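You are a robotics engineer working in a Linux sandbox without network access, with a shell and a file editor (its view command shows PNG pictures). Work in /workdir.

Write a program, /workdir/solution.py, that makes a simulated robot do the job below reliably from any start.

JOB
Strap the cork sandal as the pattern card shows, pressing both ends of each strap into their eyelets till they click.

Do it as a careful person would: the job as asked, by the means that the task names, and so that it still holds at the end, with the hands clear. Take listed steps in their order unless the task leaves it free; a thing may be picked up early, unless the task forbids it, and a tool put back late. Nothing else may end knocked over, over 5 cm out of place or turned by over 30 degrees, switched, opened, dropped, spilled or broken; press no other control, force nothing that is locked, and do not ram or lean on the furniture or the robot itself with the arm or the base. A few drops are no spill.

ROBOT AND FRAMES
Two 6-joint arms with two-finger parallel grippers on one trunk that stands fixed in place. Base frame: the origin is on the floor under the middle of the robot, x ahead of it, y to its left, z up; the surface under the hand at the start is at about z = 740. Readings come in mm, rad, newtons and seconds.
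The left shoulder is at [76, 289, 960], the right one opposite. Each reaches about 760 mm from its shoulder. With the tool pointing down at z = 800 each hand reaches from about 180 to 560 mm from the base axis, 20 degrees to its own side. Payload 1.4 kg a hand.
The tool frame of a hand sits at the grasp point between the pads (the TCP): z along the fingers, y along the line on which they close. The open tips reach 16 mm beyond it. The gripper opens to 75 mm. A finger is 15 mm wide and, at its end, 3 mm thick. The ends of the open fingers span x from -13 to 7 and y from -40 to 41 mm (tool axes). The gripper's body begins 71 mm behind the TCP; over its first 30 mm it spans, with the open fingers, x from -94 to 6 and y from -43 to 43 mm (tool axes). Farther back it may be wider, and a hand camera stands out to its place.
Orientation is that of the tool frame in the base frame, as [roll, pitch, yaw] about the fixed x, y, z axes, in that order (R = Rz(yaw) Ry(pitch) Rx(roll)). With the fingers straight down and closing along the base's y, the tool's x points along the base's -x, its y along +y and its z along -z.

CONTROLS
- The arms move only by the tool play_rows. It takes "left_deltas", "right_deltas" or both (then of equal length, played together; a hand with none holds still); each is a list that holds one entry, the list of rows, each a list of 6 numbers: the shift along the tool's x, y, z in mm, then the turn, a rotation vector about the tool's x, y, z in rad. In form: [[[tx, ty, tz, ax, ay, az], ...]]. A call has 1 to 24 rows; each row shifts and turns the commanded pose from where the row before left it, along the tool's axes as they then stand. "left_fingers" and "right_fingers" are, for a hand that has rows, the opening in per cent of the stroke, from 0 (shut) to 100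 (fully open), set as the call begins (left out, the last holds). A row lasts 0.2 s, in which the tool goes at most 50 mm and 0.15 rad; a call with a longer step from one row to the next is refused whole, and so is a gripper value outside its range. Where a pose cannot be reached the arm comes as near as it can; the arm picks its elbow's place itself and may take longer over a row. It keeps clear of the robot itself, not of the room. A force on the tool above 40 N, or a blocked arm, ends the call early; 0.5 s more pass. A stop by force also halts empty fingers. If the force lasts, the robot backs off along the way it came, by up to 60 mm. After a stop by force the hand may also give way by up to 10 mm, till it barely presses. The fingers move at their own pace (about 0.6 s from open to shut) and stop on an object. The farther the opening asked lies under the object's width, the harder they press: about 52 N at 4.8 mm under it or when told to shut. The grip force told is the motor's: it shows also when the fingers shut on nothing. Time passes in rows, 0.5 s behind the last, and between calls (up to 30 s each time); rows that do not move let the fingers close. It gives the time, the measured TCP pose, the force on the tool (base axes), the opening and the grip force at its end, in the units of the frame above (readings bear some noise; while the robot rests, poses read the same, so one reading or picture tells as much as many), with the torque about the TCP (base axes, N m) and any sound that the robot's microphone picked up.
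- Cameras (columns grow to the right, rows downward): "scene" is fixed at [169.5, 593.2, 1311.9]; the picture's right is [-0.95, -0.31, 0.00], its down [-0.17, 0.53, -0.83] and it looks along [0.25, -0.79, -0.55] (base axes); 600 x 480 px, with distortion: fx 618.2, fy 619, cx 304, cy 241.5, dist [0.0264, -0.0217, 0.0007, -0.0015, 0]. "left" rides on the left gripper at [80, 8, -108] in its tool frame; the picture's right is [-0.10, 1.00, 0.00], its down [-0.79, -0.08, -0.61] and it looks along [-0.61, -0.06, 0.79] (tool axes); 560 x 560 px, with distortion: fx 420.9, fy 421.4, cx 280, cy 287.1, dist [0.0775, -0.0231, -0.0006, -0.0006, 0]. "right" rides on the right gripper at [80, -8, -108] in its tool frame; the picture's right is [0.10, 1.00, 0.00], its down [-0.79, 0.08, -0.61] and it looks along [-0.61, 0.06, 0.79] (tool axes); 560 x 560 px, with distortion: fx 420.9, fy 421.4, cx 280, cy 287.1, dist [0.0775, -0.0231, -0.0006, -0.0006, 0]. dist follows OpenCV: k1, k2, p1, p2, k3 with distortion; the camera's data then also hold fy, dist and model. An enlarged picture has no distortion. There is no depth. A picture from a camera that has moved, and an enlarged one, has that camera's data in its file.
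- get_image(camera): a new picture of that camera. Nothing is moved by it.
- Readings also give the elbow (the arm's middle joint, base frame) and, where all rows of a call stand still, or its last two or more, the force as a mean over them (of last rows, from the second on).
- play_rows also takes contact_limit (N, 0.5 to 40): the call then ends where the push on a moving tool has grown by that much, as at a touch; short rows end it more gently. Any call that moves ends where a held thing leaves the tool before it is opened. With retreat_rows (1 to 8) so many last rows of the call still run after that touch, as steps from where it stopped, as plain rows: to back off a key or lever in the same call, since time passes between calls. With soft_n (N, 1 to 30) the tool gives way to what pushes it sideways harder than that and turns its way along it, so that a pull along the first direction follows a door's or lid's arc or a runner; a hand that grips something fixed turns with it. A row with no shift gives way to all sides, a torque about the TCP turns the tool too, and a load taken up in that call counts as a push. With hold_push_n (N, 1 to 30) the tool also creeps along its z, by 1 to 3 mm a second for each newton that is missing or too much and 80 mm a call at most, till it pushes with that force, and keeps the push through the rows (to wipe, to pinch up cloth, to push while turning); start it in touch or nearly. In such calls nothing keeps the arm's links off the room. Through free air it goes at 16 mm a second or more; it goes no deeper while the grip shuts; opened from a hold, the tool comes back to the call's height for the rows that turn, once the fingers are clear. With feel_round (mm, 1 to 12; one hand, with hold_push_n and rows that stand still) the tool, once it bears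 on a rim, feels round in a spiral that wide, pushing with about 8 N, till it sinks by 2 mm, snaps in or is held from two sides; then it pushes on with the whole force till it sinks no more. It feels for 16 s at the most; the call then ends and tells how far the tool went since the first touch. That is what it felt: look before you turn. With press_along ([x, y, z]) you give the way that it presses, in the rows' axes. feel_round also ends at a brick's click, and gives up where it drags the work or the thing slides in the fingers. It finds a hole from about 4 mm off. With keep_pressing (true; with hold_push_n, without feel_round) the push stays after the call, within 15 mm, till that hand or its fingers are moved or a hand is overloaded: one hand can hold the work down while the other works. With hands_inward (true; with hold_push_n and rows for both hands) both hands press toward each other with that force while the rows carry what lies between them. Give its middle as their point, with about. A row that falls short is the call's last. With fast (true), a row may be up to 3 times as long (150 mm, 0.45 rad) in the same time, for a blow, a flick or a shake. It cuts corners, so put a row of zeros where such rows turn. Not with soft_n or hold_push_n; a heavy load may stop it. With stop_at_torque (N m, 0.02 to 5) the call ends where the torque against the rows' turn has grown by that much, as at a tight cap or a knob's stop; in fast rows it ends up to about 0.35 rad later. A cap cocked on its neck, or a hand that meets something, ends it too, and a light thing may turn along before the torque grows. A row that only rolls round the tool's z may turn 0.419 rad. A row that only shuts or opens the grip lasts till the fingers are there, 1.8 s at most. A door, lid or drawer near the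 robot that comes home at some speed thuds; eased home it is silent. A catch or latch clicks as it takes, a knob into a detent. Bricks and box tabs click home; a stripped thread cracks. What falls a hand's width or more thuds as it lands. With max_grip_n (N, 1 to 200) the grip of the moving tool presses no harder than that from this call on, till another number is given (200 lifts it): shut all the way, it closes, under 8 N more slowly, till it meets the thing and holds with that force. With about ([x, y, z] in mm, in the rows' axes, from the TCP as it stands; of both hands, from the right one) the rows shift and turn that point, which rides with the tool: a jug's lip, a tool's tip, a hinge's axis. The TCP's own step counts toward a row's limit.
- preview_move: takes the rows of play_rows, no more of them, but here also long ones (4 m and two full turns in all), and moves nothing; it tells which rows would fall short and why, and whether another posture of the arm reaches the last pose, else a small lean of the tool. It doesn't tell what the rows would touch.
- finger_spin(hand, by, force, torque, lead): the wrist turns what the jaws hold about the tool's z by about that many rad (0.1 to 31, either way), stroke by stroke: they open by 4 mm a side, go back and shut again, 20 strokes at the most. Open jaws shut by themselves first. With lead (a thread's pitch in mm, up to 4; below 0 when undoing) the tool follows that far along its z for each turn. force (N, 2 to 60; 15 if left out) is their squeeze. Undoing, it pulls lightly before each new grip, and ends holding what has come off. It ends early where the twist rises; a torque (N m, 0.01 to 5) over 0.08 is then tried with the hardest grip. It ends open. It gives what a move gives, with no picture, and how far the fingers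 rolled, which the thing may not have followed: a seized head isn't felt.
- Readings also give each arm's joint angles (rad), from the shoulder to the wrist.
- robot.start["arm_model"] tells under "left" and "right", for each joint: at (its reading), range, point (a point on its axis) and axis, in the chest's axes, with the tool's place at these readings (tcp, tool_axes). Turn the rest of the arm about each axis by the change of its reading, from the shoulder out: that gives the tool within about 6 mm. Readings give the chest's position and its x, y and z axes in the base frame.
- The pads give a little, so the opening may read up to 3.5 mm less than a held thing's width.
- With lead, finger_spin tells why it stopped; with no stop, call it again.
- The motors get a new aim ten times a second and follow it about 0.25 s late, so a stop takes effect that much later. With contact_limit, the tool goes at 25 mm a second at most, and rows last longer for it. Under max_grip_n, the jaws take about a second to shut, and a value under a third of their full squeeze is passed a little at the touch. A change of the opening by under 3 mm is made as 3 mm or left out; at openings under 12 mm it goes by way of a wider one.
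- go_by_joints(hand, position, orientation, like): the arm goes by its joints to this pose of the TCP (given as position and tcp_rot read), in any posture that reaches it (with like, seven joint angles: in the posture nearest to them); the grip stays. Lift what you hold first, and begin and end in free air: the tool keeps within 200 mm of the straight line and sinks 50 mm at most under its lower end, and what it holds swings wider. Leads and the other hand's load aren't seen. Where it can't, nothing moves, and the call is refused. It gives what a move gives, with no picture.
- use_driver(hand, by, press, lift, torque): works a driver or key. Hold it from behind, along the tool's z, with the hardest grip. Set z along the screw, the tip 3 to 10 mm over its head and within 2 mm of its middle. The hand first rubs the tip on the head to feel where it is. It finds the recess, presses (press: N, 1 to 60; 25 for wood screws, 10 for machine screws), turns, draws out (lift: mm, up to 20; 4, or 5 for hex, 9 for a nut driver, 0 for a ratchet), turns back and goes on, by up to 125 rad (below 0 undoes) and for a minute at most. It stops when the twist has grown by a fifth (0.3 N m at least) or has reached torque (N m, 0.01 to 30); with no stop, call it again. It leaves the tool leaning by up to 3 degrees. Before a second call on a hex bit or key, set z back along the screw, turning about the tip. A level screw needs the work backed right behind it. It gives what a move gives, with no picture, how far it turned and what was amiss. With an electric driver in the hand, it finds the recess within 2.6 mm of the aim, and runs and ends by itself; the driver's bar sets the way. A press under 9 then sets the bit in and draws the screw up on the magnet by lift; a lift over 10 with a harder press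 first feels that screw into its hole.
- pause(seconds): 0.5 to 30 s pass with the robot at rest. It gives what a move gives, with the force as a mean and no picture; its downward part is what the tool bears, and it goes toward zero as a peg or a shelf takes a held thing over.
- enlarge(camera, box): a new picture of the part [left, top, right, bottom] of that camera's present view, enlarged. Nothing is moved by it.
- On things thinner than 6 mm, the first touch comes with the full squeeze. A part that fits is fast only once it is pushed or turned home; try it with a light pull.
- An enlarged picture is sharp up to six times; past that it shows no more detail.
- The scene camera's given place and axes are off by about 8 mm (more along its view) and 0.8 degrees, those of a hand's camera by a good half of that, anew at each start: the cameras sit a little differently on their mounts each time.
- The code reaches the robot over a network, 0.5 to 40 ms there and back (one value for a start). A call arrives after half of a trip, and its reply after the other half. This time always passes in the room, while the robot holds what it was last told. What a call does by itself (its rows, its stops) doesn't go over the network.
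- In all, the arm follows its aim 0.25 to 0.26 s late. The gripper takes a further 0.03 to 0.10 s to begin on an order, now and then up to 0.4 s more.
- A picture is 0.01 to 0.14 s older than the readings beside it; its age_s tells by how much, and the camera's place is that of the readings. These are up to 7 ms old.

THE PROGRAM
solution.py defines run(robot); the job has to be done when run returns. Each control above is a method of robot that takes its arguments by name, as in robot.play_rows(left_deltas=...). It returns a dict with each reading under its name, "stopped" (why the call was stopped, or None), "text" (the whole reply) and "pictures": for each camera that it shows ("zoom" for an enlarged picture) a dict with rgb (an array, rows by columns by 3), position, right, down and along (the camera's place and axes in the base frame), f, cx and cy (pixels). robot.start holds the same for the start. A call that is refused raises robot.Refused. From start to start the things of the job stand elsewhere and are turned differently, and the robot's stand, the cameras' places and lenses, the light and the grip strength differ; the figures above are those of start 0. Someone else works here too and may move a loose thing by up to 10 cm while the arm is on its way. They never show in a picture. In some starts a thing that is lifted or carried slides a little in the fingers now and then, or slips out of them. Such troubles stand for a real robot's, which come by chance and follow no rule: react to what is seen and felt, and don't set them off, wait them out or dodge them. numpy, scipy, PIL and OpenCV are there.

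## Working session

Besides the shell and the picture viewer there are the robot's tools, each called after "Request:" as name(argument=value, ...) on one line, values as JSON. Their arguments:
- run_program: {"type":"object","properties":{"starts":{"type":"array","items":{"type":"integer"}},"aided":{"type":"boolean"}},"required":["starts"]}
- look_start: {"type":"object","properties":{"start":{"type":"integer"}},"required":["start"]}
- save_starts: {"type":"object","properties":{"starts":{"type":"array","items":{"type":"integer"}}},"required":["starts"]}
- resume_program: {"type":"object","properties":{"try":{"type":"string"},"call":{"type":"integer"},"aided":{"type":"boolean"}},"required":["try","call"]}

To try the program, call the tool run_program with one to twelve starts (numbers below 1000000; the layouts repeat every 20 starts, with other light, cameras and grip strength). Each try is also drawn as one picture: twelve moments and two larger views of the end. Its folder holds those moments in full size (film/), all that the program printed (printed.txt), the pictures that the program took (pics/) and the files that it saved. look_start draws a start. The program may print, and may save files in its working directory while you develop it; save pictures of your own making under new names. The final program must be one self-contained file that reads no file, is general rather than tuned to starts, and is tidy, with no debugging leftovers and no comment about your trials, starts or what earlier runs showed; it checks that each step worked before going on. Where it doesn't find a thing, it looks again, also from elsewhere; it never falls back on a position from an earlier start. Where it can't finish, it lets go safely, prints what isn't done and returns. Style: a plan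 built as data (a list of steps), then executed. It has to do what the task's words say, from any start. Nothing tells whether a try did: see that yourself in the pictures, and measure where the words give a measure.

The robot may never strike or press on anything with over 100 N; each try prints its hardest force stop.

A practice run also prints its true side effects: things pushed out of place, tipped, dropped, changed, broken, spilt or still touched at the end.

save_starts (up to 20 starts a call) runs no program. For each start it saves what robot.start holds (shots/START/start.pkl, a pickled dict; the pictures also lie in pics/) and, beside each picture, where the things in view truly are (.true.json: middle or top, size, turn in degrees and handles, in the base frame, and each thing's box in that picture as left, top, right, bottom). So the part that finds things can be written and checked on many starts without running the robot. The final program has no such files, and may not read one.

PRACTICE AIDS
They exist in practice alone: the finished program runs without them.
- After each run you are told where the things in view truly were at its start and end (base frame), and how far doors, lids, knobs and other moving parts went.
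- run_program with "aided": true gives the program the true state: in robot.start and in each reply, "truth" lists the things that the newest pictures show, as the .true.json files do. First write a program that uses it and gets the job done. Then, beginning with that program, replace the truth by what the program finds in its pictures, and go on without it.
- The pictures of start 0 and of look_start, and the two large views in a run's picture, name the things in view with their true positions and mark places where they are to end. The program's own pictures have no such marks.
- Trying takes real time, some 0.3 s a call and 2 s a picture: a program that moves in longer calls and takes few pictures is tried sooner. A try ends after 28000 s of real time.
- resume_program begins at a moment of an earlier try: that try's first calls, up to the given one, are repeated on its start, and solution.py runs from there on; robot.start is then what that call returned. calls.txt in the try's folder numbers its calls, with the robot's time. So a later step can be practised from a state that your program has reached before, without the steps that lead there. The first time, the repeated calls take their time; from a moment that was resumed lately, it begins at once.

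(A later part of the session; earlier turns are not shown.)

```bash
cd /workdir; cat dev/src/a_head.py dev/src/b_view.py
```

```text
"""Straps a cork sandal as its pattern card shows.

Each hand first learns from pictures of the sole where its camera and fingertips truly are. Then, strap
by strap, one hand picks an end off the table and turns it pin down, the other takes the end that now
hangs free, and each presses its pin into an eyelet until it snaps.

Lengths are in mm and angles, where not said otherwise, in degrees. Poses are 4 x 4 matrices in the sole's
frame: origin in the middle of its top face, x to the toe, y to the left, z up.
"""
import collections
import itertools

import cv2
import numpy as np
from scipy.interpolate import CubicSpline
from scipy.ndimage import gaussian_filter1d, map_coordinates
from scipy.optimize import least_squares
from scipy.spatial.transform import Rotation

# The pattern card: each strap's colour and eyelets (row 1 is at the toe). A strap is first sought on the side named first.
PATTERN = [("red", "2R", "1L"), ("white", "2L", "1R"), ("green", "3R", "3L"), ("black", "4L", "4R")]
COLOUR = {name: colour for colour, *names in PATTERN for name in names}
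PARTNER = {a: b for _, *names in PATTERN for a, b in (names, names[::-1])}

# The straps: length from end to end, and how far the free end hangs below one that is held pin down.
STRAP_LENGTH = {"red": 158, "white": 176, "green": 196, "black": 221}
STRAP_DROP = {"red": 30, "white": 56, "green": 77, "black": 103}

# The sole: its eyelets, and the y of its two edges at stations that lie closer towards heel and toe.
EYELETS = {name: np.array([x, y, 0.0]) for name, (x, y) in {
    "1L": (73.8, 34.1), "1R": (73.8, -30.8), "2L": (29.5, 31.1), "2R": (29.5, -34.1),
    "3L": (-14.8, 16.0), "3R": (-14.8, -25.7), "4L": (-68.9, 19.9), "4R": (-68.9, -22.1)}.items()}
SOLE_LENGTH = 246.0
SOLE_EDGES = [
    [8.6, 13.1, 20.1, 25.5, 29.2, 31.1, 30.6, 29.1, 27.2, 26.3, 31.4,
     38.4, 43.9, 45.3, 44.8, 42.0, 37.0, 31.1, 24.5, 17.0, 12.8],
    [-9.6, -14.7, -22.0, -27.4, -31.1, -33.0, -32.6, -33.0, -34.9, -36.0, -39.5,
     -43.2, -45.2, -44.0, -41.5, -37.1, -30.7, -23.8, -16.4, -8.9, -3.2]]
CORK = np.array([1.15, 1.0, 0.8])    # its colour in neutral light
RING_TOP = 0.5           # the height of an eyelet's ring
HOLE, LINER, RING = 2.8, 3.7, 6.5    # the radii of its dark hole, its pale liner and its brass
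TABLE = -32.0            # the table's height below the sole's top
TABLE_IN_BASE = 740.0    # and above the floor
CARD_FOOT = 145.0        # the x at which the pattern card stands on it
JIG = np.array([[[-138, -59, -99], [138, 59, -23]], [[-14, -57, -99], [62, 57, -9]], [[-14, -46, -99], [134, 46, 0]],
                [[-134, -39, -99], [0, 39, 0]]])    # boxes round its board, its side blocks and the sole's two halves
NEIGHBOURS = np.array([[[-300, 250, -99], [300, 900, 12]],
                       [[-300, -900, -99], [300, -310, 15]]])    # and round the other work on the bench

# A strap's brass end, with the origin in its middle and z to the pin's tip: (z, radius) of its two parts.
PIN = [(13, 1.6), (12.3, 2.25), (3, 2.25)]
BARREL = [(3, 5.6), (2.6, 6), (-9, 6), (-13, 3.5)]
PIN_TIP = np.array([0, 0, 13.0])
HOME = 3.0               # the height of an end's middle once it has snapped in

UP = np.array([0.0, 0.0, 1.0])


class Trouble(Exception):
    """A step did not work."""


# ---------------------------------------------------------------------------------------------- geometry

def unit(v):
    return v / np.linalg.norm(v, axis=-1, keepdims=True)


def turn(vector):
    return cv2.Rodrigues(np.array(vector, float))[0]


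def rotvec(matrix):
    return Rotation.from_matrix(matrix).as_rotvec()


def pose(rotation=np.eye(3), position=(0, 0, 0)):
    matrix = np.eye(4)
    matrix[:3, :3], matrix[:3, 3] = rotation, position
    return matrix


def inverse(frame):
    return pose(frame[:3, :3].T, -frame[:3, :3].T @ frame[:3, 3])


def apply(frame, points):
    return np.asarray(points, float) @ frame[:3, :3].T + frame[:3, 3]


def shifted(frame, shift):
    return pose(position=shift) @ frame


def twist(x):
    """The pose for a shift x[:3] and a turn x[3:6] (rad)."""
    return pose(turn(x[3:6]), x[:3])


def difference(a, b):
    """Shift and turn (rad) from pose a to pose b, in a's axes."""
    step = inverse(a) @ b
    return np.r_[step[:3, 3], rotvec(step[:3, :3])]


def angle_about(axis, a, b):
    """The turn (rad) about an axis that brings direction a to direction b."""
    return np.arctan2(axis @ np.cross(a, b), a @ b - (a @ axis) * (b @ axis))


def level(heading):
    return np.array([np.cos(np.radians(heading)), np.sin(np.radians(heading)), 0.0])


def heading_of(v):
    return np.degrees(np.arctan2(v[1], v[0]))


def facing(heading, tilt, roll=0.0):
    """Tool axes with the camera opposite to the heading; a tilt below 0 points the fingers towards it."""
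    heading, tilt, roll = np.radians([heading, tilt, roll])
    return turn(heading * UP) @ np.diag([-1.0, 1, -1]) @ turn([0, tilt, 0]) @ turn([roll, 0, 0])


def pointing(axis, position):
    """A pose whose z is the given direction and whose y is level."""
    axis = unit(axis)
    side = level(heading_of(axis) + 90)
    return pose(np.c_[np.cross(side, axis), side, axis], position)


def degrees_between(a, b):
    return np.degrees(np.arccos(np.clip(unit(a) @ unit(b), -1, 1)))


def placing(rotation, tool_point, target):
    """The tool pose with these axes that brings a point of the tool to the target."""
    return pose(rotation, target - rotation @ np.asarray(tool_point, float))


class Chain:
    """Kinematics of an arm as its motors read it: a turntable, three pitch joints, a yaw and a roll joint."""

    def __init__(self, start, side):
        model = start["arm_model"][side]
        chest = pose(np.array(start["chest axes"], float).T, start["chest position"])
        used = [i for i, (low, high) in enumerate(model["range"]) if high > low]
        self.rest = np.array(model["at"])[used]
        self.limits = np.array(model["range"])[used]
        self.points = apply(chest, np.array(model["point"])[used])
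        self.axes = unit(np.array(model["axis"])[used] @ chest[:3, :3].T)
        self.tool = chest @ pose(Rotation.from_matrix(np.array(model["tool_axes"]).T).as_matrix(), model["tcp"])
        self.wrist = self.points[5] + self.axes[5] * ((self.points[4] - self.points[5]) @ self.axes[5])

    def forward(self, q):
        """The tool's pose in the base frame, and a point on and the direction of each joint's axis."""
        frame, points, axes = np.eye(4), [], []
        for point, axis, angle in zip(self.points, self.axes, q - self.rest):
            points.append(apply(frame, point))
            axes.append(frame[:3, :3] @ axis)
            rotation = turn(axis * angle)
            frame = frame @ pose(rotation, point - rotation @ point)
        return frame @ self.tool, np.array(points), np.array(axes)

    def jacobian(self, q):
        """Tool shift (m) and turn (rad) for each joint's turn (rad)."""
        tool, points, axes = self.forward(q)
        return np.vstack([np.cross(axes, tool[:3, 3] - points).T / 1000, axes.T])

    def solve(self, target):
        """The joint angles for a tool pose, or None if the arm is too short for it."""
        (foot, shoulder, elbow, forearm, _, _), (upright, pitch, _, _, yaw, roll) = self.points, self.axes
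        motion = target @ inverse(self.tool)
        wrist = apply(motion, self.wrist)
        swing = angle_about(upright, self.wrist - foot, wrist - foot)
        back = turn(-swing * upright)
        wrist, rotation = foot + back @ (wrist - foot), back @ motion[:3, :3]
        aim = rotation @ roll
        sense = np.sign(np.cross(yaw, roll) @ pitch)
        veer = sense * (np.arcsin(np.clip(aim @ pitch, -1, 1)) - np.arcsin(roll @ pitch))
        dip = angle_about(pitch, turn(veer * yaw) @ roll, aim)
        spin = rotvec((turn(dip * pitch) @ turn(veer * yaw)).T @ rotation) @ roll
        span = wrist - turn(dip * pitch) @ (self.wrist - forearm) - shoulder
        upper, lower = elbow - shoulder, forearm - elbow
        cosine = (span @ span - upper @ upper - lower @ lower) / (2 * np.linalg.norm(upper) * np.linalg.norm(lower))
        if abs(cosine) > 1:
            return None
        bend = np.arccos(cosine) - angle_about(pitch, upper, lower)
        lift = angle_about(pitch, upper + turn(bend * pitch) @ lower, span)
        q = self.rest + [swing, lift, bend, dip - lift - bend, veer, spin]
        middle = self.limits.mean(axis=1)
        return (q - middle + np.pi) % (2 * np.pi) - np.pi + middle

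    def margin(self, q):
        """How far (rad) a posture keeps from the joint limits and from a stretched elbow."""
        if q is None:
            return -1.0
        stretched = self.rest[2] - angle_about(self.axes[1], *np.diff(self.points[1:4], axis=0))
        return min((q - self.limits[:, 0]).min(), (self.limits[:, 1] - q).min(), (q[2] - stretched) / 3)


# ------------------------------------------------------------------------------------------------ vision

class View:
    """A picture and the pose of its camera (axes: right, down, along)."""

    def __init__(self, picture, frame, gains=1.0):
        self.rgb = np.float32(picture["rgb"] * gains)
        self.frame = frame
        self.focal = np.array([picture["f"], picture.get("fy", picture["f"])])
        self.centre = np.array([picture["cx"], picture["cy"]])
        self.dist = picture.get("dist", np.zeros(5))

    def project(self, points, frame=None):
        local = apply(inverse(self.frame if frame is None else frame), points)
        x, y = np.moveaxis(local[..., :2] / np.maximum(local[..., 2:], 1.0), -1, 0)
        k1, k2, p1, p2, k3 = self.dist
        r = np.minimum(x * x + y * y, 1.5)
        gain = 1 + r * (k1 + r * (k2 + r * k3))
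        return self.centre + self.focal * np.stack([x * gain + 2 * p1 * x * y + p2 * (r + 2 * x * x),
                                                    y * gain + 2 * p2 * x * y + p1 * (r + 2 * y * y)], axis=-1)

    def rays(self, pixels):
        """The directions in which pixels look."""
        lens = np.array([[self.focal[0], 0, self.centre[0]], [0, self.focal[1], self.centre[1]], [0, 0, 1]])
        flat = cv2.undistortPoints(np.array(pixels, float).reshape(-1, 1, 2), lens, np.array(self.dist, float))[:, 0]
        return unit(np.c_[flat, np.ones(len(flat))]) @ self.frame[:3, :3].T

    def scale(self, point):
        """Pixels per mm at a point."""
        return self.focal[0] / apply(inverse(self.frame), point)[..., 2]

    def apart(self, points, others):
        """By how many mm the line of sight to each point misses the nearest of some others."""
        eye = self.frame[:3, 3]
        rays, others = unit(points - eye)[..., None, :], np.reshape(others, (-1, 3)) - eye
        return np.linalg.norm(np.cross(rays, others), axis=-1).min(axis=-1, initial=np.inf)

    def shows(self, points, border=2):
        pixels = self.project(points)
        return ((pixels > border) & (pixels < np.array(self.rgb.shape[1::-1]) - 1 - border)).all(axis=-1)

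    def plan(self, xs, ys, z):
        """The picture laid on a level plane (rows go with x, columns with y), and where it has data."""
        points = np.stack(np.broadcast_arrays(xs[:, None], ys[None, :], z), axis=-1)
        pixels = self.project(points).astype(np.float32)
        return cv2.remap(self.rgb, pixels, None, cv2.INTER_LINEAR), self.shows(points)


def sample(image, pixels):
    return map_coordinates(image, [pixels[..., 1], pixels[..., 0]], order=1, cval=np.nan)


def colours(view, points):
    """The colours at those points that a view shows."""
    pixels = np.rint(view.project(points[view.shows(points)])).astype(int)
    return view.rgb[pixels[:, 1], pixels[:, 0]]


def sole_outline(count=150):
    """Evenly spaced points round the sole's top face, and their outward normals."""
    stations, fine = np.linspace(0, np.pi, len(SOLE_EDGES[0])), np.linspace(0, np.pi, 200)
    left, right = (np.c_[-SOLE_LENGTH / 2 * np.cos(fine), CubicSpline(stations, edge)(fine), 0 * fine]
                   for edge in SOLE_EDGES)
    loop = np.vstack([left, right[::-1], left[:1]])
    run = np.r_[0, np.cumsum(np.linalg.norm(np.diff(loop, axis=0), axis=1))]
    points = np.stack([np.interp(np.linspace(0, run[-1], count, endpoint=False), run, c) for c in loop.T], axis=1)
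    return points, unit(np.cross(UP, np.roll(points, -1, axis=0) - np.roll(points, 1, axis=0)))


OUTLINE, OUTWARD = sole_outline()


def cork(rgb):
    """A channel in which the cork stands out from jig, table and fingers."""
    return rgb[..., 0] - 0.5 * rgb[..., 2]


def search_sole(view, reach, turns):
    """Finds the outline within reach of the origin, a little stretched if need be; gives the camera's pose."""
    step, half = 2.0, 72
    span = np.arange(-half - int(reach / step), half + int(reach / step) + 1) * step
    image, known = view.plan(span, span, 0.0)
    image = cv2.GaussianBlur(cork(image), (0, 0), 1.0)
    slope = np.stack(np.gradient(image), axis=-1)
    slope *= (cv2.erode(known.astype(np.uint8), np.ones((7, 7))) / (np.linalg.norm(slope, axis=-1) + 4))[..., None]
    best = (-np.inf, None)
    for angle, long, wide in itertools.product(turns, (0.88, 0.94, 1, 1.06, 1.12), (0.92, 1, 1.08)):
        shape = turn(np.radians(angle) * UP) @ np.diag([long, wide, 1])
        points = OUTLINE @ shape.T
        stencil = np.zeros((2 * half + 1, 2 * half + 1, 2), np.float32)
        stencil[tuple(np.rint(points[:, :2] / step).astype(int).T + half)] = -(OUTWARD @ shape.T)[:, :2]
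        _, score, _, (column, row) = cv2.minMaxLoc(cv2.matchTemplate(slope.astype(np.float32), stencil, cv2.TM_CCORR))
        if score > best[0]:
            best = (score, points + [span[row + half], span[column + half], 0], angle)
    _, points, angle = best
    pixels = view.project(points)
    guess = inverse(pose(turn(np.radians(angle) * UP), points.mean(axis=0) - OUTLINE.mean(axis=0))) @ view.frame

    def misfit(x):
        return np.r_[(view.project(OUTLINE, twist(x) @ guess) - pixels).ravel(), x[:3] / 3, x[3:] * 100]

    return twist(least_squares(misfit, np.zeros(6)).x) @ guess


def slopes(image, pixels, normals, offsets):
    """How fast an image's value grows (per pixel) along lines through the pixels."""
    profiles = sample(image, pixels[:, None] + normals[:, None] * offsets[:, None])
    return gaussian_filter1d(profiles, 2, axis=1, order=1, mode="nearest") / (offsets[1] - offsets[0])


def strongest(responses, offsets):
    """Where along each line the response peaks, and how high; 0 where it has no peak or leaves the picture."""
    whole, responses = np.isfinite(responses).all(axis=1), np.nan_to_num(responses)
    peak = np.clip(responses.argmax(axis=1), 1, len(offsets) - 2)
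    before, top, after = (responses[np.arange(len(peak)), peak + k] for k in (-1, 0, 1))
    between = np.clip((after - before) / (2 * (2 * top - before - after) + 1e-9), -1, 1)
    return offsets[peak] + between * (offsets[1] - offsets[0]), top * whole * (top >= np.maximum(before, after))


def tempered(gaps, soft):
    """Residuals that count ever less once they are larger than soft."""
    return np.sign(gaps) * np.sqrt(np.log1p((gaps / soft) ** 2)) * soft


def sole_edge(view, frame, reach, blur):
    """The points of the outline near which the sole's edge shows, and its normals and pixels there (all in pixels)."""
    pixels = view.project(OUTLINE, frame)
    normals = unit(np.roll(pixels, -1, axis=0) - np.roll(pixels, 1, axis=0)) @ [[0, 1], [-1, 0]]
    normals *= np.sign(np.sum(normals * (view.project(OUTLINE + OUTWARD, frame) - pixels), axis=1))[:, None]
    image, offsets = cv2.GaussianBlur(cork(view.rgb), (0, 0), blur), np.arange(-reach, reach + 0.01, 0.4 * blur)
    place, strength = strongest(-slopes(image, pixels, normals, offsets), offsets)
    seen = strength * blur > 2.4
    return OUTLINE[seen], normals[seen], (pixels + normals * place[:, None])[seen]


def fit_sole(view, frame):
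    """Fits the camera's pose to the sole's edge. Gives it and the share of the edge that fits."""
    for reach in (10, 6, 4, 3):
        points, normals, edge = sole_edge(view, frame, reach, 0.6)
        if len(points) < 30:
            return frame, 0.0

        def misfit(x):
            return np.sum((view.project(points, frame @ twist(x)) - edge) * normals, axis=1)

        fit = least_squares(misfit, np.zeros(6), loss="cauchy", f_scale=reach / 7, x_scale=[1] * 3 + [0.005] * 3)
        frame = frame @ twist(fit.x)
    return frame, np.sum(np.abs(fit.fun) < 0.7) / len(OUTLINE)
```

```bash
cd /workdir; cat dev/src/c_see.py
```

```text
def brass(rgb):
    """How yellow a colour is: about 0.55 on brass, 0.2 on cork and 0 on the table, the straps and the fingers."""
    return np.maximum(rgb[..., :2].min(axis=-1) - rgb[..., 2], 0) / (rgb[..., 1] + 10)


def find_fingertip(view, tip):
    """The pixel of a finger's inner tip corner, seen against the cork, or None."""
    scale, (column, row) = view.scale(tip), view.project(tip)
    smooth = cv2.GaussianBlur(view.rgb, (0, 0), 1.5)
    warmth = (smooth[..., 0] - smooth[..., 2]) / (smooth[..., 0] + smooth[..., 2] + 20)
    behind = np.median(warmth[:max(int(row - 6 * scale), 10)])
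    finger = np.percentile(warmth[int(row + 6 * scale):], 5)
    grey = cv2.morphologyEx(np.uint8(warmth < 0.6 * behind + 0.4 * finger), cv2.MORPH_OPEN, np.ones((5, 5)))
    _, labels = cv2.connectedComponents(grey)
    if behind - finger < 0.05 or not labels[-1].any():
        return None
    mask = labels == np.bincount(labels[-1][labels[-1] > 0]).argmax()
    top = mask.any(axis=1).argmax()
    if abs(top - row) > 8 * scale:
        return None
    near, far = (np.flatnonzero(mask[int(top + depth * scale)]) for depth in (1.0, 4.0))
    inner = near[0] if tip[1] > 0 else near[-1]
    if abs(inner - column) > 10 * scale or not 1.5 < len(near) / scale < 4.5 or len(far) / scale > 7.5:
        return None
    return np.array([inner, top], float)


def find_ring(view, place, reach):
    """Where an empty eyelet near a place seems to lie, or None: glare changes its colours, but not its circles."""
    if not view.shows(place):
        return None
    pitch, half, reach = 0.2, 36, reach / max(unit(view.frame[:3, 3] - place)[2], 0.35)
    span = np.arange(-half - int(reach / pitch), half + int(reach / pitch) + 1) * pitch
    image, known = view.plan(place[0] + span, place[1] + span, RING_TOP)
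    image, known = cv2.GaussianBlur(image, (0, 0), 1.2), cv2.erode(np.uint8(known), np.ones((7, 7)))
    offsets, match = np.moveaxis(np.mgrid[-half:half + 1, -half:half + 1], 0, -1) * pitch, 0
    for values, radius in (np.log(image[..., 2] + 20) / 2, HOLE), (brass(image), LINER), (-brass(image), RING):
        slope = np.stack(np.gradient(values), axis=-1)
        slope *= (known / (np.linalg.norm(slope, axis=-1) + 0.01))[..., None]
        circle = np.abs(np.linalg.norm(offsets, axis=-1, keepdims=True) - radius) < 0.15
        match += cv2.matchTemplate(np.float32(slope), np.float32(offsets / radius * circle / circle.sum()), cv2.TM_CCORR)
    _, score, _, (column, row) = cv2.minMaxLoc(match / 3)
    return place + [span[row + half], span[column + half], RING_TOP] if score > 0.43 else None


def leeway(shift, swing, depth):
    """A matrix that makes a camera's twist of six errors of size 1: shifts, and swings (rad) about a point ahead."""
    matrix = np.diag(np.repeat([shift, swing], 3))
    matrix[:3, 3:] = swing * np.cross(np.eye(3), [0, 0, depth])
    return matrix


def register(view, names, reach, doubt, hides=None):
    """Corrects a view's pose by the empty eyelets and the sole's edge in it; doubt is how far it may be off (mm, rad).

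    Gives the number of eyelets and the share of the edge that fit, and the leeway that is left.
    """
    def gaps(x):
        frame = given @ twist(loose @ x)
        return ((view.project(places, frame) - pixels) / max(0.12 * scale, 0.25),
                np.sum((view.project(points, frame) - edge) * normals, axis=1) / scale)

    def misfit(x):
        rings, edges = gaps(x)
        return np.r_[tempered(rings.ravel(), 2 * reach), tempered(edges, reach / 4) / 0.9, x]

    given, x, shown = view.frame, np.zeros(6), view.shows(OUTLINE)
    scale = abs(np.median(view.scale(OUTLINE[shown] if shown.any() else OUTLINE)))
    loose = leeway(*doubt, view.focal[0] / scale)
    for reach in (reach, 2):
        found = [(EYELETS[name], find_ring(view, EYELETS[name], reach)) for name in names]
        found = [(place + RING_TOP * UP, seen) for place, seen in found
                 if seen is not None and not (hides and hides(view, seen))]
        places, seen = np.moveaxis(np.reshape(found, (-1, 2, 3)), 1, 0)
        pixels = view.project(seen)
        points, normals, edge = sole_edge(view, view.frame, reach * scale, max(0.2 * scale, 0.6))
        fit = least_squares(misfit, x)
        x = fit.x
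        view.frame = given @ twist(loose @ x)
    rings, edges = gaps(x)
    return (np.sum(np.linalg.norm(rings, axis=1) < 4), np.sum(np.abs(edges) < 0.6) / len(OUTLINE),
            loose @ np.linalg.cholesky(np.linalg.inv(fit.jac.T @ fit.jac)))


def find_cap(view, place, reach):
    """Where the flat back of an upright end seems to lie in a view from above, or None.

    It shows as half a ring that is yellower than the cord within and, by less, than the cone around it.
    """
    smooth = cv2.GaussianBlur(view.rgb, (0, 0), 0.15 * view.scale(place))
    yellow = np.log(np.maximum(smooth[..., :2].min(axis=-1) - smooth[..., 2], 0) + 10)
    steps = np.arange(-reach, reach, 0.12)
    middles = place + np.array(list(itertools.product(steps, steps, [0])))
    rim = np.array([level(heading_of(view.frame[:3, 1]) + angle) for angle in range(-90, 91, 12)])
    cord, cap, cone = (sample(yellow, view.project(middles[:, None] + radius * rim)) for radius in (1.5, 3.15, 3.85))
    inner, outer = (np.sort(np.nan_to_num(cap - other), axis=1)[:, 2:8].mean(axis=1) for other in (cord, cone))
    scores = inner / 2 + outer
    near = np.linalg.norm(middles - middles[scores.argmax()], axis=1) < 1
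    return middles[near][(outer + inner / 20)[near].argmax()] if scores.max() > 0.5 else None


def brass_spots(view):
    """The middles of the brass patches in a picture."""
    mask = np.uint8(brass(cv2.GaussianBlur(view.rgb, (0, 0), 1.0)) > 0.42)
    _, _, stats, middles = cv2.connectedComponentsWithStats(cv2.morphologyEx(mask, cv2.MORPH_CLOSE, np.ones((3, 3))))
    return middles[(stats[:, cv2.CC_STAT_AREA] > 20) & (stats[:, cv2.CC_STAT_AREA] < 4000)]


def crossings(first, second):
    """The places at which the rays to brass patches in two views meet."""
    spots = brass_spots(first), brass_spots(second)
    if min(len(part) for part in spots) == 0:
        return []
    places, a, b = [], first.frame[:3, 3], second.frame[:3, 3]
    for u, v in itertools.product(first.rays(spots[0]), second.rays(spots[1])):
        s, t = np.linalg.lstsq(np.c_[u, -v], b - a, rcond=None)[0]
        if min(s, t) > 60 and np.linalg.norm(a + s * u - b - t * v) < 7:
            places.append((a + s * u + b + t * v) / 2)
    return places


def brassiness(view, place):
    """How surely each pixel shows brass, blurred by half a mm at a place."""
    return np.clip(cv2.GaussianBlur(brass(view.rgb), (0, 0), 0.5 * view.scale(place)) * 2.5 - 0.6, 0, 1)


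def cover(view, image, middles, axes):
    """For many poses of an end: how much more brass a view shows inside its outline than just outside."""
    inside = [(z, 0) for z in (-11, -7, -3, 1, 5, 7, 9, 11)] + [(z, r) for z in (-8, -3, 1.5) for r in (-4.3, 4.3)]
    outside = [(16, 0), (-16, 0)] + [(z, side * r) for side in (1, -1)
                                     for z, r in ((-14, 6), (-8, 8), (-3, 8), (2, 8), (5.5, 4.6), (9, 4.3), (12, 4.3))]
    lengthwise, sideways = np.array(inside + outside).T[:, :, None]
    across = unit(np.cross(axes, middles - view.frame[:3, 3]))
    points = middles[:, None] + lengthwise * axes[:, None] + sideways * across[:, None]
    values = np.nan_to_num(sample(image, view.project(points)))
    return values[:, :len(inside)].mean(axis=1) - values[:, len(inside):].mean(axis=1)


def search_end(views, place, lying):
    """The pose near a place in which an end covers the brass in the views best, and the worst view's score."""
    images = [brassiness(view, place) for view in views]
    free = np.array([1, 1, 0 if lying else 1])
    random = np.random.default_rng(0)
    middles, axes = np.tile(place, (30, 1)), random.normal(size=(30, 3)) * free
    for shift, swing in ((3, 3), (2, 0.4), (1.2, 0.25), (0.7, 0.15), (0.4, 0.08)):
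        middles = np.repeat(middles, 40, axis=0) + shift * random.normal(size=(1200, 3)) * free
        axes = unit(np.repeat(axes, 40, axis=0) + swing * random.normal(size=(1200, 3)) * free)
        axes[axes[:, 2] > 0.3] *= -1    # no loose end points upwards
        scores = [cover(view, image, middles, axes) for view, image in zip(views, images)]
        best = np.argsort(-np.sum(scores, axis=0))[:30]
        middles, axes, score = middles[best], axes[best], np.min(scores, axis=0)[best[0]]
    return pointing(axes[0], middles[0]), score


def misplacement(view, end, reach):
    """The shift across the line of sight that lays an end best on the brass in a view."""
    steps = np.arange(-reach, reach + 0.1, 0.5)
    shifts = np.array(list(itertools.product(steps, steps))) @ pointing(end[:3, 3] - view.frame[:3, 3], 0)[:3, :2].T
    scores = cover(view, brassiness(view, end[:3, 3]), end[:3, 3] + shifts, np.tile(end[:3, 2], (len(shifts), 1)))
    return shifts[scores.argmax()]


def strap_colour(views, end):
    """The colour of the cord that leaves an end."""
    def colour(lengths, radii):
        points = apply(end, [(r * np.cos(a), r * np.sin(a), z) for z in lengths for r in radii for a in (0, 2, 4)])
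        return np.vstack([colours(view, points) for view in views] + [np.zeros(3)]).T + 5

    (red, green, _), metal = colour(range(-22, -15), [1.0]), colour(range(-8, 2), [2.0, 4.0])
    if np.percentile(red / green, 75) > 1.6:
        return "red"
    if np.percentile(green / red, 75) > 1.35:
        return "green"
    return "white" if np.median(green) > np.median(metal[1]) else "black"


END_PARTS = [np.array([(r * np.cos(a), r * np.sin(a), z) for z, r in part for a in np.arange(48) * np.pi / 24])
             for part in (PIN, BARREL)]


def silhouette(view, end):
    """Points of an end (in its frame) along its outline in a view, and the outline's normals there."""
    hulls = [part[cv2.convexHull(np.float32(view.project(apply(end, part))), returnPoints=False)[:, 0]]
             for part in END_PARTS]
    scale, points, normals = view.scale(end[:3, 3]), [], []
    for hull, other in zip(hulls, hulls[::-1]):
        loop = np.vstack([hull, hull[:1]])
        run = np.r_[0, np.cumsum(np.linalg.norm(np.diff(view.project(apply(end, loop)), axis=0), axis=1))]
        spaced = np.stack([np.interp(np.arange(0, run[-1], 0.7 * scale), run, c) for c in loop.T], axis=1)
        pixels, border = view.project(apply(end, spaced)), np.float32(view.project(apply(end, other)))
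        normal = unit(np.roll(pixels, -1, axis=0) - np.roll(pixels, 1, axis=0)) @ [[0, 1], [-1, 0]]
        normal *= np.sign(np.sum(normal * (pixels - pixels.mean(axis=0)), axis=1))[:, None]
        outer = np.array([cv2.pointPolygonTest(border, tuple(pixel), True) < -0.6 * scale for pixel in pixels])
        points.append(spaced[outer])
        normals.append(normal[outer])
    return np.vstack(points), np.vstack(normals)


def fit_end(views, guess, leeways, prior, reaches, hides=None, swell=0.0):
    """Fits an end to its outline in the views, whose poses may give by their leeways.

    prior(end, frames): further residuals; hides(view, points): which points of the outline can't be seen;
    swell: by what share the end may seem too large or too small.
    Gives the end's pose, the views' poses and, for each view, the length of outline that fits.
    """
    def poses(x):
        parts = np.split(x[6:], len(views))
        return guess @ twist(np.r_[x[:5], 0]), [view.frame @ twist(loose @ part)
                                                for view, loose, part in zip(views, leeways, parts)]

    def gaps(x):
        (end, frames), size = poses(x), 1 + swell * x[5]
        return [np.sum((view.project(apply(end, size * points), frame) - edge) * normals, axis=1) / scale
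                for view, frame, scale, (points, normals, edge) in zip(views, frames, scales, edges)]

    def misfit(x):
        return np.r_[tempered(np.concatenate(gaps(x)), reach / 4) / 0.3, x[5:], prior(*poses(x))]

    scales = [view.scale(guess[:3, 3]) for view in views]
    images = [[cv2.GaussianBlur(image, (0, 0), max(0.6, 0.1 * scale))
               for image in (brass(view.rgb), np.log(view.rgb.mean(axis=-1) + 20))]
              for view, scale in zip(views, scales)]
    x = np.zeros(6 + sum(loose.shape[1] for loose in leeways))
    for reach in reaches:
        (end, frames), edges = poses(x), []
        for view, frame, image, scale in zip(views, frames, images, scales):
            points, normals = silhouette(view, end)
            pixels = view.project(apply(end, points), frame)
            offsets = np.arange(-1, 1.001, 0.1 / reach) * max(reach * scale, 2.5)
            yellow, bright = (slopes(channel, pixels, normals, offsets) for channel in image)
            place, strength = strongest(np.maximum(-yellow, 0) + 0.35 * np.abs(bright), offsets)
            seen = strength * max(0.6 * scale, 2.5) > 0.1
            if hides:
                seen &= ~hides(view, apply(end, points))
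            edges.append((points[seen], normals[seen], (pixels + normals * place[:, None])[seen]))
        x = least_squares(misfit, x, x_scale=np.r_[1, 1, 1, 0.1, 0.1, np.ones(len(x) - 5)], ftol=1e-4).x
    return *poses(x), [0.7 * np.sum(np.abs(gap) < max(0.3, 0.7 / scale)) for gap, scale in zip(gaps(x), scales)]
```

```bash
cd /workdir; cat dev/src/d_rig.py dev/src/e_cal.py
```

```text
# ------------------------------------------------------------------------------------------------- robot

STROKE = 75.0
OPENING = 22.0                      # of the fingers round a barrel
TIP = np.array([7.0, 0.0, 16.0])    # midway between the fingertips' corners on the camera's side, in tool axes
HAND_BOXES = np.array([[[-94, -60, -110], [7, 60, -71]], [[-100, -55, -280], [12, 55, -110]],
                       [[7, -17, -127], [99, 17, -107]]], float)    # the gripper's body, the wrist and the camera
HAND_MARGINS = np.repeat([15, 22, 28], [18, 54, 27])    # that the robot keeps between a hand's points and the other hand
BODY = np.array([[[-500, -500, 0], [180, 500, 865]], [[0, 225, 0], [125, 360, 990]],
                 [[0, -360, 0], [125, -225, 990]]])    # the robot's trunk and shoulders, in the base frame


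def hand_points(gap):
    """Points on the outside of a hand whose fingers are gap apart, in tool axes; the fingertips come first."""
    fingers = [(x, side * (gap / 2 + thickness), z) for x, z, thickness in
               ((7, 16, 3), (-2, 16, 3), (-12, 6, 5), (7, 5, 5), (7, -6, 8), (7, -17, 10),
                (7, -30, 13), (-35, -25, 13), (-65, -50, 18))
               for side in (1, -1)]
    boxes = [point for low, high in HAND_BOXES for point in itertools.product(*np.linspace(low, high, 3).T)]
    return np.array(fingers + boxes)


HAND = hand_points(OPENING)


def box_gap(points, low, high):
    """About how far points lie outside a box (below 0: inside)."""
    return np.maximum(low - points, points - high).max(axis=-1)


def hand_gap(points, gap):
    """About how far points (in tool axes) lie outside a hand whose fingers are gap apart."""
    x, y, z = points[..., 0], np.abs(points[..., 1]) - gap / 2, points[..., 2]
    fingers = np.maximum.reduce([x - 7, z - 16, -71 - z, -y, y - 3 - 0.25 * (16 - z), 0.73 * (z - 16) - 0.69 * (x + 2)])
    return np.minimum.reduce([fingers] + [box_gap(points, *box) for box in HAND_BOXES])


def end_gap(points):
    """About how far points (in an end's frame) lie outside it and the first bit of its cord."""
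    radius, z = np.hypot(points[..., 0], points[..., 1]), points[..., 2]
    return np.minimum(np.maximum(radius - 6, np.abs(z + 5) - 8), np.maximum(radius - 2.5, np.abs(z + 15) - 28))


def sight_lines(points, eye):
    """Samples of the lines from points to a camera, closer together near the points."""
    way = eye - points
    length = np.linalg.norm(way, axis=-1, keepdims=True)
    steps = np.minimum(np.geomspace(1, 250, 28)[:, None], length[..., None, :] - 45)
    return points[..., None, :] + steps * (way / length)[..., None, :]


def card_gap(points, foot=CARD_FOOT):
    """How far points lie in front of the pattern card, which leans back from its foot."""
    return (foot - points[..., 0]) * 0.91 + (points[..., 2] - TABLE) * 0.42


def clearance(tool, gap=STROKE, card=CARD_FOOT):
    """How far a hand keeps from the table and what stands on it; but for the fingertips, 8 mm count as none."""
    points = apply(tool, hand_points(gap))
    gaps = np.minimum.reduce([points[:, 2] - TABLE + 2.5, card_gap(points, card)]
                             + [box_gap(points, *box) for box in (*JIG, *NEIGHBOURS)])
    return min(gaps[:12].min(), gaps[12:].min() - 8)


def given_frame(picture):
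    """A camera's pose in the base frame as the robot tells it."""
    axes = np.array([picture["right"], picture["down"], picture["along"]], float).T
    return pose(Rotation.from_matrix(axes).as_matrix(), picture["position"])


class Arm:
    """An arm and its camera, with a model of how their true poses differ from what the motors read."""

    # Joint offsets (rad), sag of the joints (rad for each m of lever), the camera's mount, the sole's place.
    USUAL = np.r_[[0] * 6, [0.005, 0.003, 0.011, 0.093, 0.138], [0] * 12]
    SPREAD = np.r_[[0.04] * 6, [0.007, 0.004, 0.008, 0.04, 0.05], [5] * 3, [0.008] * 3, 25, 25, 8, 0.01, 0.01, 0.05]

    def __init__(self, rig, side):
        self.rig, self.side = rig, side
        self.sign = 1 if side == "left" else -1
        self.chain = Chain(rig.reading, side)
        self.lens = rig.reading["pictures"][side]
        self.mount = inverse(self.read_pose()) @ given_frame(self.lens)
        self.gains = np.ones(3)    # that take the colour cast out of its pictures
        self.base = np.eye(4)
        self.errors = self.USUAL
        self.sole_sights, self.tip_sights, self.calibrated = [], [], False
        self.held = None    # the pose, in the tool's frame, of the strap end between the fingers
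        self.tried = []     # the tool poses of the grasps that have failed since the last good one

    def read(self, name):
        return self.rig.reading[f"{self.side}_{name}"]

    def gap(self):
        return self.read("grip_width")

    def on_barrel(self):
        return 8.5 < self.gap() < 13

    def read_pose(self):
        return pose(Rotation.from_euler("xyz", self.read("tcp_rot")).as_matrix(), self.read("position"))

    def joints(self):
        q = self.chain.solve(self.read_pose())
        return np.delete(self.read("joint angles"), 2) if q is None else q

    def slack(self, q, errors):
        """How far each joint truly stands from its reading."""
        tool, points, axes = self.chain.forward(q)
        levers = np.sum(axes * np.cross(UP, apply(tool, [-20, 0, -110]) - points), axis=1) / 1000
        elbow = axes[1] @ np.cross(UP, points[2] - points[1]) / 1000
        return errors[:6] + np.r_[0, errors[6] * elbow + errors[7] * levers[1], errors[8:11] * levers[2:5], 0]

    def tool(self, q=None, errors=None):
        q, errors = self.joints() if q is None else q, self.errors if errors is None else errors
        return twist(errors[17:]) @ self.base @ self.chain.forward(q + self.slack(q, errors))[0]

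    def eye(self, errors=None):
        """The camera's pose in the tool's frame."""
        return self.mount @ twist((self.errors if errors is None else errors)[11:17])

    def end(self):
        """The pose of the held end."""
        return self.tool() @ self.held

    def solve(self, target):
        q = self.chain.solve(inverse(twist(self.errors[17:]) @ self.base) @ target)
        return None if q is None else q - self.slack(q, self.errors)

    def margin(self, target):
        """How far (rad) a pose keeps from the arm's limits and from folding the wrist back onto the body."""
        wrist = apply(inverse(self.base) @ target @ inverse(self.chain.tool), self.chain.wrist)
        return min(self.chain.margin(self.solve(target)), (wrist[0] - 45) / 300)

    def learn(self):
        """Fits the error model to all sights of the sole and of the fingertips."""
        def misfit(errors):
            eye = self.eye(errors)
            parts = [weight @ difference(seen, self.tool(q, errors) @ eye) for q, seen, weight in self.sole_sights]
            parts += [(view.project(point, eye) - pixel) / view.scale(point) / 0.1
                      for view, point, pixel in self.tip_sights]
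            return np.concatenate(parts + [(errors - self.USUAL) / self.SPREAD])

        self.errors = least_squares(misfit, self.errors, x_scale=self.SPREAD, loss="soft_l1", f_scale=3,
                                    ftol=1e-4).x

    def correct(self, shift):
        """Takes note, until the model is next fitted, that the hand truly stands by this shift elsewhere."""
        self.errors = self.errors + np.r_[[0] * 17, shift, 0, 0, 0]

    def view(self):
        picture = self.rig.robot.get_image(camera=self.side)["pictures"][self.side]
        return View(picture, self.tool() @ self.eye(), self.gains)

    def zoom(self, point, radius):
        """An enlarged view of all that lies within a radius of a point."""
        wide = View(self.lens, self.tool() @ self.eye())
        size = np.array(wide.rgb.shape[1::-1])
        half = np.clip(radius * wide.scale(point), 47, size.min() / 2)
        middle = np.clip(wide.project(point), half, size - half)
        box = [int(v) for v in np.r_[middle - half, middle + half]]
        return View(self.rig.robot.enlarge(camera=self.side, box=box)["pictures"]["zoom"], wide.frame, self.gains)

    def move(self, target, **options):
        self.rig.move({self: target}, **options)

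    def fingers(self, opening, rest=4):
        """Sets the opening (mm) and waits for so many rows."""
        self.rig.play({self: np.zeros((rest, 6))}, {self: opening})


class Rig:
    """The robot and its latest readings."""

    def __init__(self, robot):
        self.robot, self.reading = robot, robot.start
        self.arms = Arm(self, "left"), Arm(self, "right")
        self.located = False
        self.filled = set()    # the eyelets that are done
        self.snapped = False   # whether the pin that is being pressed has been heard to snap

    def arm(self, side):
        return self.arms[side == "right"]

    def other(self, arm):
        return self.arms[arm.side == "left"]

    def holders(self):
        return [arm for arm in self.arms if arm.held is not None]

    def empty_eyelets(self):
        return [name for name in EYELETS if name not in self.filled]

    def cords(self, rule=all):
        """Points on the ends that stand on the sole, and along the arch of each strap with all (or any) of them in."""
        points = [EYELETS[name] + height * UP for name in self.filled for height in (5, 15, 25)]
        for colour, *names in PATTERN:
            if rule(name in self.filled for name in names):
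                a, b = (EYELETS[name] for name in names)
                half = np.linalg.norm(b - a) / 2
                height = np.sqrt(2 * ((STRAP_LENGTH[colour] - 26) / np.pi) ** 2 - half ** 2)
                points += [(a + b) / 2 + (b - a) / 2 * np.cos(t) + (16 + height * np.sin(t)) * UP
                           for t in np.linspace(0, np.pi, 15)]
        return np.reshape(points, (-1, 3))

    def play(self, rows, openings=None):
        for first in range(0, len(next(iter(rows.values()))), 24):
            order = {f"{arm.side}_deltas": [part[first:first + 24].tolist()] for arm, part in rows.items()}
            order.update({f"{arm.side}_fingers": 100 * gap / STROKE for arm, gap in (openings or {}).items()})
            self.reading = self.robot.play_rows(**order)
            self.snapped |= any(line.startswith("heard") and "snap" in line for line in self.reading["text"].split("\n"))
            for arm in self.holders():
                if not arm.on_barrel():
                    arm.held = None
                    raise Trouble(f"the end slipped from the {arm.side} hand")
            if self.reading["stopped"]:
                raise Trouble(self.reading["stopped"])

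    def move(self, targets, openings=None, step=35.0, within=4.0, tries=2, allowed=12.0):
        """Brings tools to their targets together, and corrects what the soft joints leave."""
        for _ in range(tries):
            goals = {arm: arm.solve(target) for arm, target in targets.items()}
            if min(arm.chain.margin(goal) for arm, goal in goals.items()) < 0:
                raise Trouble("a pose is out of reach")
            for count in itertools.count(1):
                rows = {arm: rows_along(arm.chain, arm.joints(), goal, count) for arm, goal in goals.items()}
                if all(np.linalg.norm(part.reshape(-1, 2, 3) / [[step], [0.12]], axis=2).max() <= 1
                       for part in rows.values()):
                    break
            self.play(rows, openings)
            left = [difference(arm.tool(), target) for arm, target in targets.items()]
            miss = max(np.linalg.norm(d[:3]) + 30 * np.linalg.norm(d[3:]) for d in left)
            if miss < within:
                break
        if miss > allowed:
            raise Trouble("a hand fell short of its pose")


def rows_along(chain, start, goal, count):
    """Rows from one posture to another: in a straight line where the tool turns little, else joint by joint."""
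    first = chain.forward(start)[0]
    whole = difference(first, chain.forward(goal)[0])
    shares = np.linspace(0, 1, count + 1)
    if np.linalg.norm(whole[3:]) < 0.35:
        way = [first @ twist(share * whole) for share in shares]
    else:
        way = [chain.forward(start + share * (goal - start))[0] for share in shares]
    return np.array([difference(a, b) for a, b in zip(way, way[1:])])


# ------------------------------------------------------------------------------------ moving and looking

def body_gap(arm, points):
    return box_gap(apply(inverse(arm.base), points)[:, None], BODY[:, 0], BODY[:, 1]).min()


def room(arm, tool, gap=None, other_tool=None):
    """How far a hand keeps from the body, from the straps on the sole and from a margin round the other hand."""
    other, gap = arm.rig.other(arm), arm.gap() if gap is None else gap
    between = inverse(tool) @ (other.tool() if other_tool is None else other_tool)
    return min(body_gap(arm, apply(tool, hand_points(gap))),
               hand_gap(apply(inverse(tool), arm.rig.cords()), gap).min(initial=np.inf),
               (hand_gap(apply(between, hand_points(other.gap())), gap) - HAND_MARGINS).min(),
               (hand_gap(apply(inverse(between), hand_points(gap)), other.gap()) - HAND_MARGINS).min())


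def crowding(arm, tools, other_tool=None):
    """A cost that grows as the poses of a hand come near anything else."""
    least = min(room(arm, tool, OPENING, other_tool) for tool in tools)
    return 4 * max(20 - least, 0) + 10 * max(5 - least, 0)


def cord_gap(rig, points):
    """How far points keep from the straps on the sole, as these stand or are about to."""
    return np.linalg.norm(points[:, None] - rig.cords(any), axis=-1).min(initial=np.inf) - 5


def sight_room(arm, eye, target):
    """How far the line from an arm's camera to a target keeps from the other hand, the body and standing straps."""
    other = arm.rig.other(arm)
    line = target + np.arange(25, np.linalg.norm(eye - target), 8)[:, None] * unit(eye - target)
    return min(cord_gap(arm.rig, line), hand_gap(apply(inverse(other.tool()), line), other.gap()).min(),
               body_gap(arm, line))


def base_pose(arm, rotation, position):
    return twist(arm.errors[17:]) @ arm.base @ pose(rotation, position)


def rest_pose(arm):
    """Out of the other hand's way and high above everything on the table."""
    return base_pose(arm, facing(0, -10), [290, 340 * arm.sign, TABLE_IN_BASE + 220])


def admitted(arm, stops):
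    """Whether the robot finds that it can take a hand through these poses."""
    postures = [arm.joints()] + [arm.solve(stop) for stop in stops]
    if min(arm.chain.margin(q) for q in postures[1:]) < 0.01:
        return False
    rows = np.vstack([rows_along(arm.chain, a, b, 4) for a, b in zip(postures, postures[1:])])
    return "fall short" not in arm.rig.robot.preview_move(**{f"{arm.side}_deltas": [rows.tolist()]})["text"]


def route(arm, target, then=()):
    """The stops on the clearest way to a pose from which the hand can go on to some others, or None."""
    def least_gap(tools):
        return np.array([min(clearance(tool, arm.gap()) for tool in tools), min(room(arm, tool) for tool in tools)])

    def shortfall(stops):
        postures = [arm.joints()] + [arm.solve(stop) for stop in stops]
        if any(q is None for q in postures):
            return np.inf
        tools = [arm.tool(a + share * (b - a)) for a, b in zip(postures, postures[1:]) for share in np.arange(8) / 8]
        return max(0, *(wanted - least_gap(tools)))

    wanted = np.minimum(least_gap([arm.tool(), target]) - 3, 15)
    ways = [[target]] + [[shifted(tool, max(height - tool[2, 3], 0) * UP) for tool in (arm.tool(), target)] + [target]
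                         for height in (60, 110, 150)]
    if arm.held is None:
        ways += [[way[0], rest_pose(arm)] + way[1:] for way in ways[1:]]
    for allowed in (0, 12):
        for way in ways:
            if shortfall(way) <= allowed and admitted(arm, way + list(then)):
                return way
    return None


def follow(arm, stops, **options):
    if stops is None:
        raise Trouble(f"the {arm.side} hand has no free way")
    for stop in stops[:-1]:
        if np.abs(difference(arm.tool(), stop)).max() > 0.1:
            arm.move(stop, **{**options, "tries": 1})
    arm.move(stops[-1], **options)


def travel(arm, *targets, **options):
    """Takes a hand to the first of some poses to which there is a way."""
    follow(arm, next(filter(None, (route(arm, target) for target in targets)), None), **options)


def retire(arm):
    travel(arm, rest_pose(arm), tries=1)


def carry(rig, targets):
    """Takes held ends in straight lines to where they are in the target poses; the hands turn on the way."""
    ways = {arm: (arm.end(), difference(arm.end(), target @ arm.held)) for arm, target in targets.items()}
    count = 1 + int(max(np.linalg.norm(way[3:]) for _, way in ways.values()) / 0.3)
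    for share in np.arange(1, count + 1) / count:
        rig.move({arm: start @ twist(share * way) @ inverse(arm.held) for arm, (start, way) in ways.items()},
                 step=14, tries=1, allowed=25)


def viewpoints(arm, ray, target, distances):
    """All safe tool poses from which a ray of the camera (in its axes) meets the target."""
    tools = []
    for heading, tilt, roll, distance in itertools.product(range(-105, 106, 15), range(-45, 31, 15),
                                                           (-20, 0, 20), distances):
        tool = placing(facing(heading, tilt, roll), apply(arm.eye(), distance * unit(np.array(ray, float))), target)
        across = -arm.sign * apply(inverse(arm.base), apply(tool, [0, 0, -200]))[1]
        if across < 90 and arm.margin(tool) > 0.12 and clearance(tool) > 25 and room(arm, tool) > 20:
            tools.append(tool)
    return tools


def sameness(direction, seen):
    """A cost for looking in about a direction that has been tried."""
    return sum(6 * max(25 - degrees_between(direction, other), 0) for other in seen)


def look_from(arm, target, direction, distance, avoid=()):
    """Takes the camera to where it looks at a target as nearly in a direction as it can, but in none to avoid."""
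    def cost(tool):
        eye = (tool @ arm.eye())[:3, 3]
        return (degrees_between(target - eye, direction) + 3 * max(12 - sight_room(arm, eye, target), 0)
                + 6 * np.abs(arm.solve(tool) - arm.joints()).max() + abs(np.linalg.norm(target - eye) - distance) / 10
                + sameness(target - eye, avoid))

    travel(arm, *sorted(viewpoints(arm, (0, -0.3, 1), target, (distance, distance + 60)), key=cost)[:8], tries=1)
    return target - (arm.tool() @ arm.eye())[:3, 3]


def slanting(heading, dip):
    """The direction with this heading that goes down by the dip."""
    return level(heading) * np.cos(np.radians(dip)) - UP * np.sin(np.radians(dip))


# ------------------------------------------------------------------------------------------- calibration

def locate_sole(rig):
    """Finds the sole roughly, with any camera and from several places, and makes its frame the arms' frame."""
    middle = pose(position=[-400, 0, TABLE - TABLE_IN_BASE])
    pictures = rig.reading["pictures"]
    for heading in (None, 25, 50):
        if heading:
            rig.move({arm: base_pose(arm, facing(-arm.sign * heading, 0), [300, 200 * arm.sign, TABLE_IN_BASE + 250])
                      for arm in rig.arms})
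            pictures = {name: rig.robot.get_image(camera=name)["pictures"][name] for name in pictures}
        for name in ("scene", "left", "right"):
            view = View(pictures[name], middle @ given_frame(pictures[name]))
            frame, share = fit_sole(view, search_sole(view, 260, range(-45, 46, 3)))
            sole = view.frame @ inverse(frame)
            if share > 0.45 and sole[2, 2] > 0.98 and abs(sole[2, 3]) < 50:
                sole = pose(turn(np.radians(heading_of(sole[:3, 0])) * UP), sole[:3, 3] * [1, 1, 0])
                for arm in rig.arms:
                    arm.base = inverse(sole) @ middle
                rig.move({arm: rest_pose(arm) for arm in rig.arms}, tries=1)
                rig.located = True
                return
    raise Trouble("the sole was not found")


def sight_sole(arm, reach=0):
    """Takes a picture. If enough of the sole shows in it near where it should, the arm learns from it."""
    view = arm.view()
    expected = view.frame
    if reach:
        view.frame, _ = fit_sole(view, search_sole(view, reach, range(-9, 10, 3)))
    rings, share, loose = register(view, arm.rig.empty_eyelets(), 8, (10, 0.08))
    if rings + 10 * share > 5 and np.linalg.norm(difference(view.frame, expected)[3:]) < 0.2:
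        loose = np.c_[loose, leeway(0.5, 0.002, 150)]
        arm.sole_sights.append((arm.joints(), view.frame, np.linalg.inv(np.linalg.cholesky(loose @ loose.T))))
        arm.learn()
        if not arm.calibrated:
            colour = np.median(colours(view, OUTLINE - 9 * OUTWARD), axis=0) + 1
            arm.gains *= (CORK * colour[1] / colour) ** (1 / len(arm.sole_sights))
    else:
        view.frame = expected
    return view


def calibrate(rig, side):
    """A hand looks at the sole from postures as unlike as can be, and at each fingertip against the cork."""
    arm = rig.arm(side)
    arm.fingers(STROKE, 1)
    postures = [arm.solve(tool) for tool in viewpoints(arm, (0, -0.25, 1), np.zeros(3), (210, 260))
                if (tool @ arm.eye())[2, 3] > 100]
    if not postures:
        raise Trouble("the sole is out of reach")
    chosen = [min(postures, key=lambda q: np.linalg.norm(q - arm.joints()))]
    for _ in range(13):
        chosen.append(max(postures, key=lambda q: min(np.linalg.norm((q - c) * [2, 2, 1, 1, 1.5, 0.6]) for c in chosen)))
    for batch in chosen[:8], chosen[8:11], chosen[11:]:
        while batch and len(arm.sole_sights) < 8:
            batch.sort(key=lambda q: np.abs(q - arm.joints()).max())
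            stops = route(arm, arm.tool(batch.pop(0)))
            if stops:
                follow(arm, stops, tries=1)
                sight_sole(arm, 60 if len(arm.sole_sights) < 4 else 0)
    if len(arm.sole_sights) < 5:
        raise Trouble(f"the {arm.side} camera saw too little of the sole")
    for finger in (1, -1):
        tip = TIP + [0, finger * arm.gap() / 2, 0]
        tools = viewpoints(arm, apply(inverse(arm.eye()), tip), np.array([50.0, 0, 0]), (220, 250))
        tools.sort(key=lambda tool: np.abs(arm.solve(tool) - arm.joints()).max() - (tool @ arm.eye())[2, 3] / 150)
        for first in range(0, 32, 8):
            travel(arm, *tools[first:first + 8], tries=1)
            view = arm.zoom(apply(arm.tool(), tip), 15)
            view.frame = arm.eye()
            pixel = find_fingertip(view, tip)
            if pixel is not None:
                arm.tip_sights.append((view, tip, pixel))
                break
        else:
            raise Trouble(f"a fingertip of the {arm.side} hand was not seen")
    arm.learn()
    arm.calibrated = True
    retire(arm)
```

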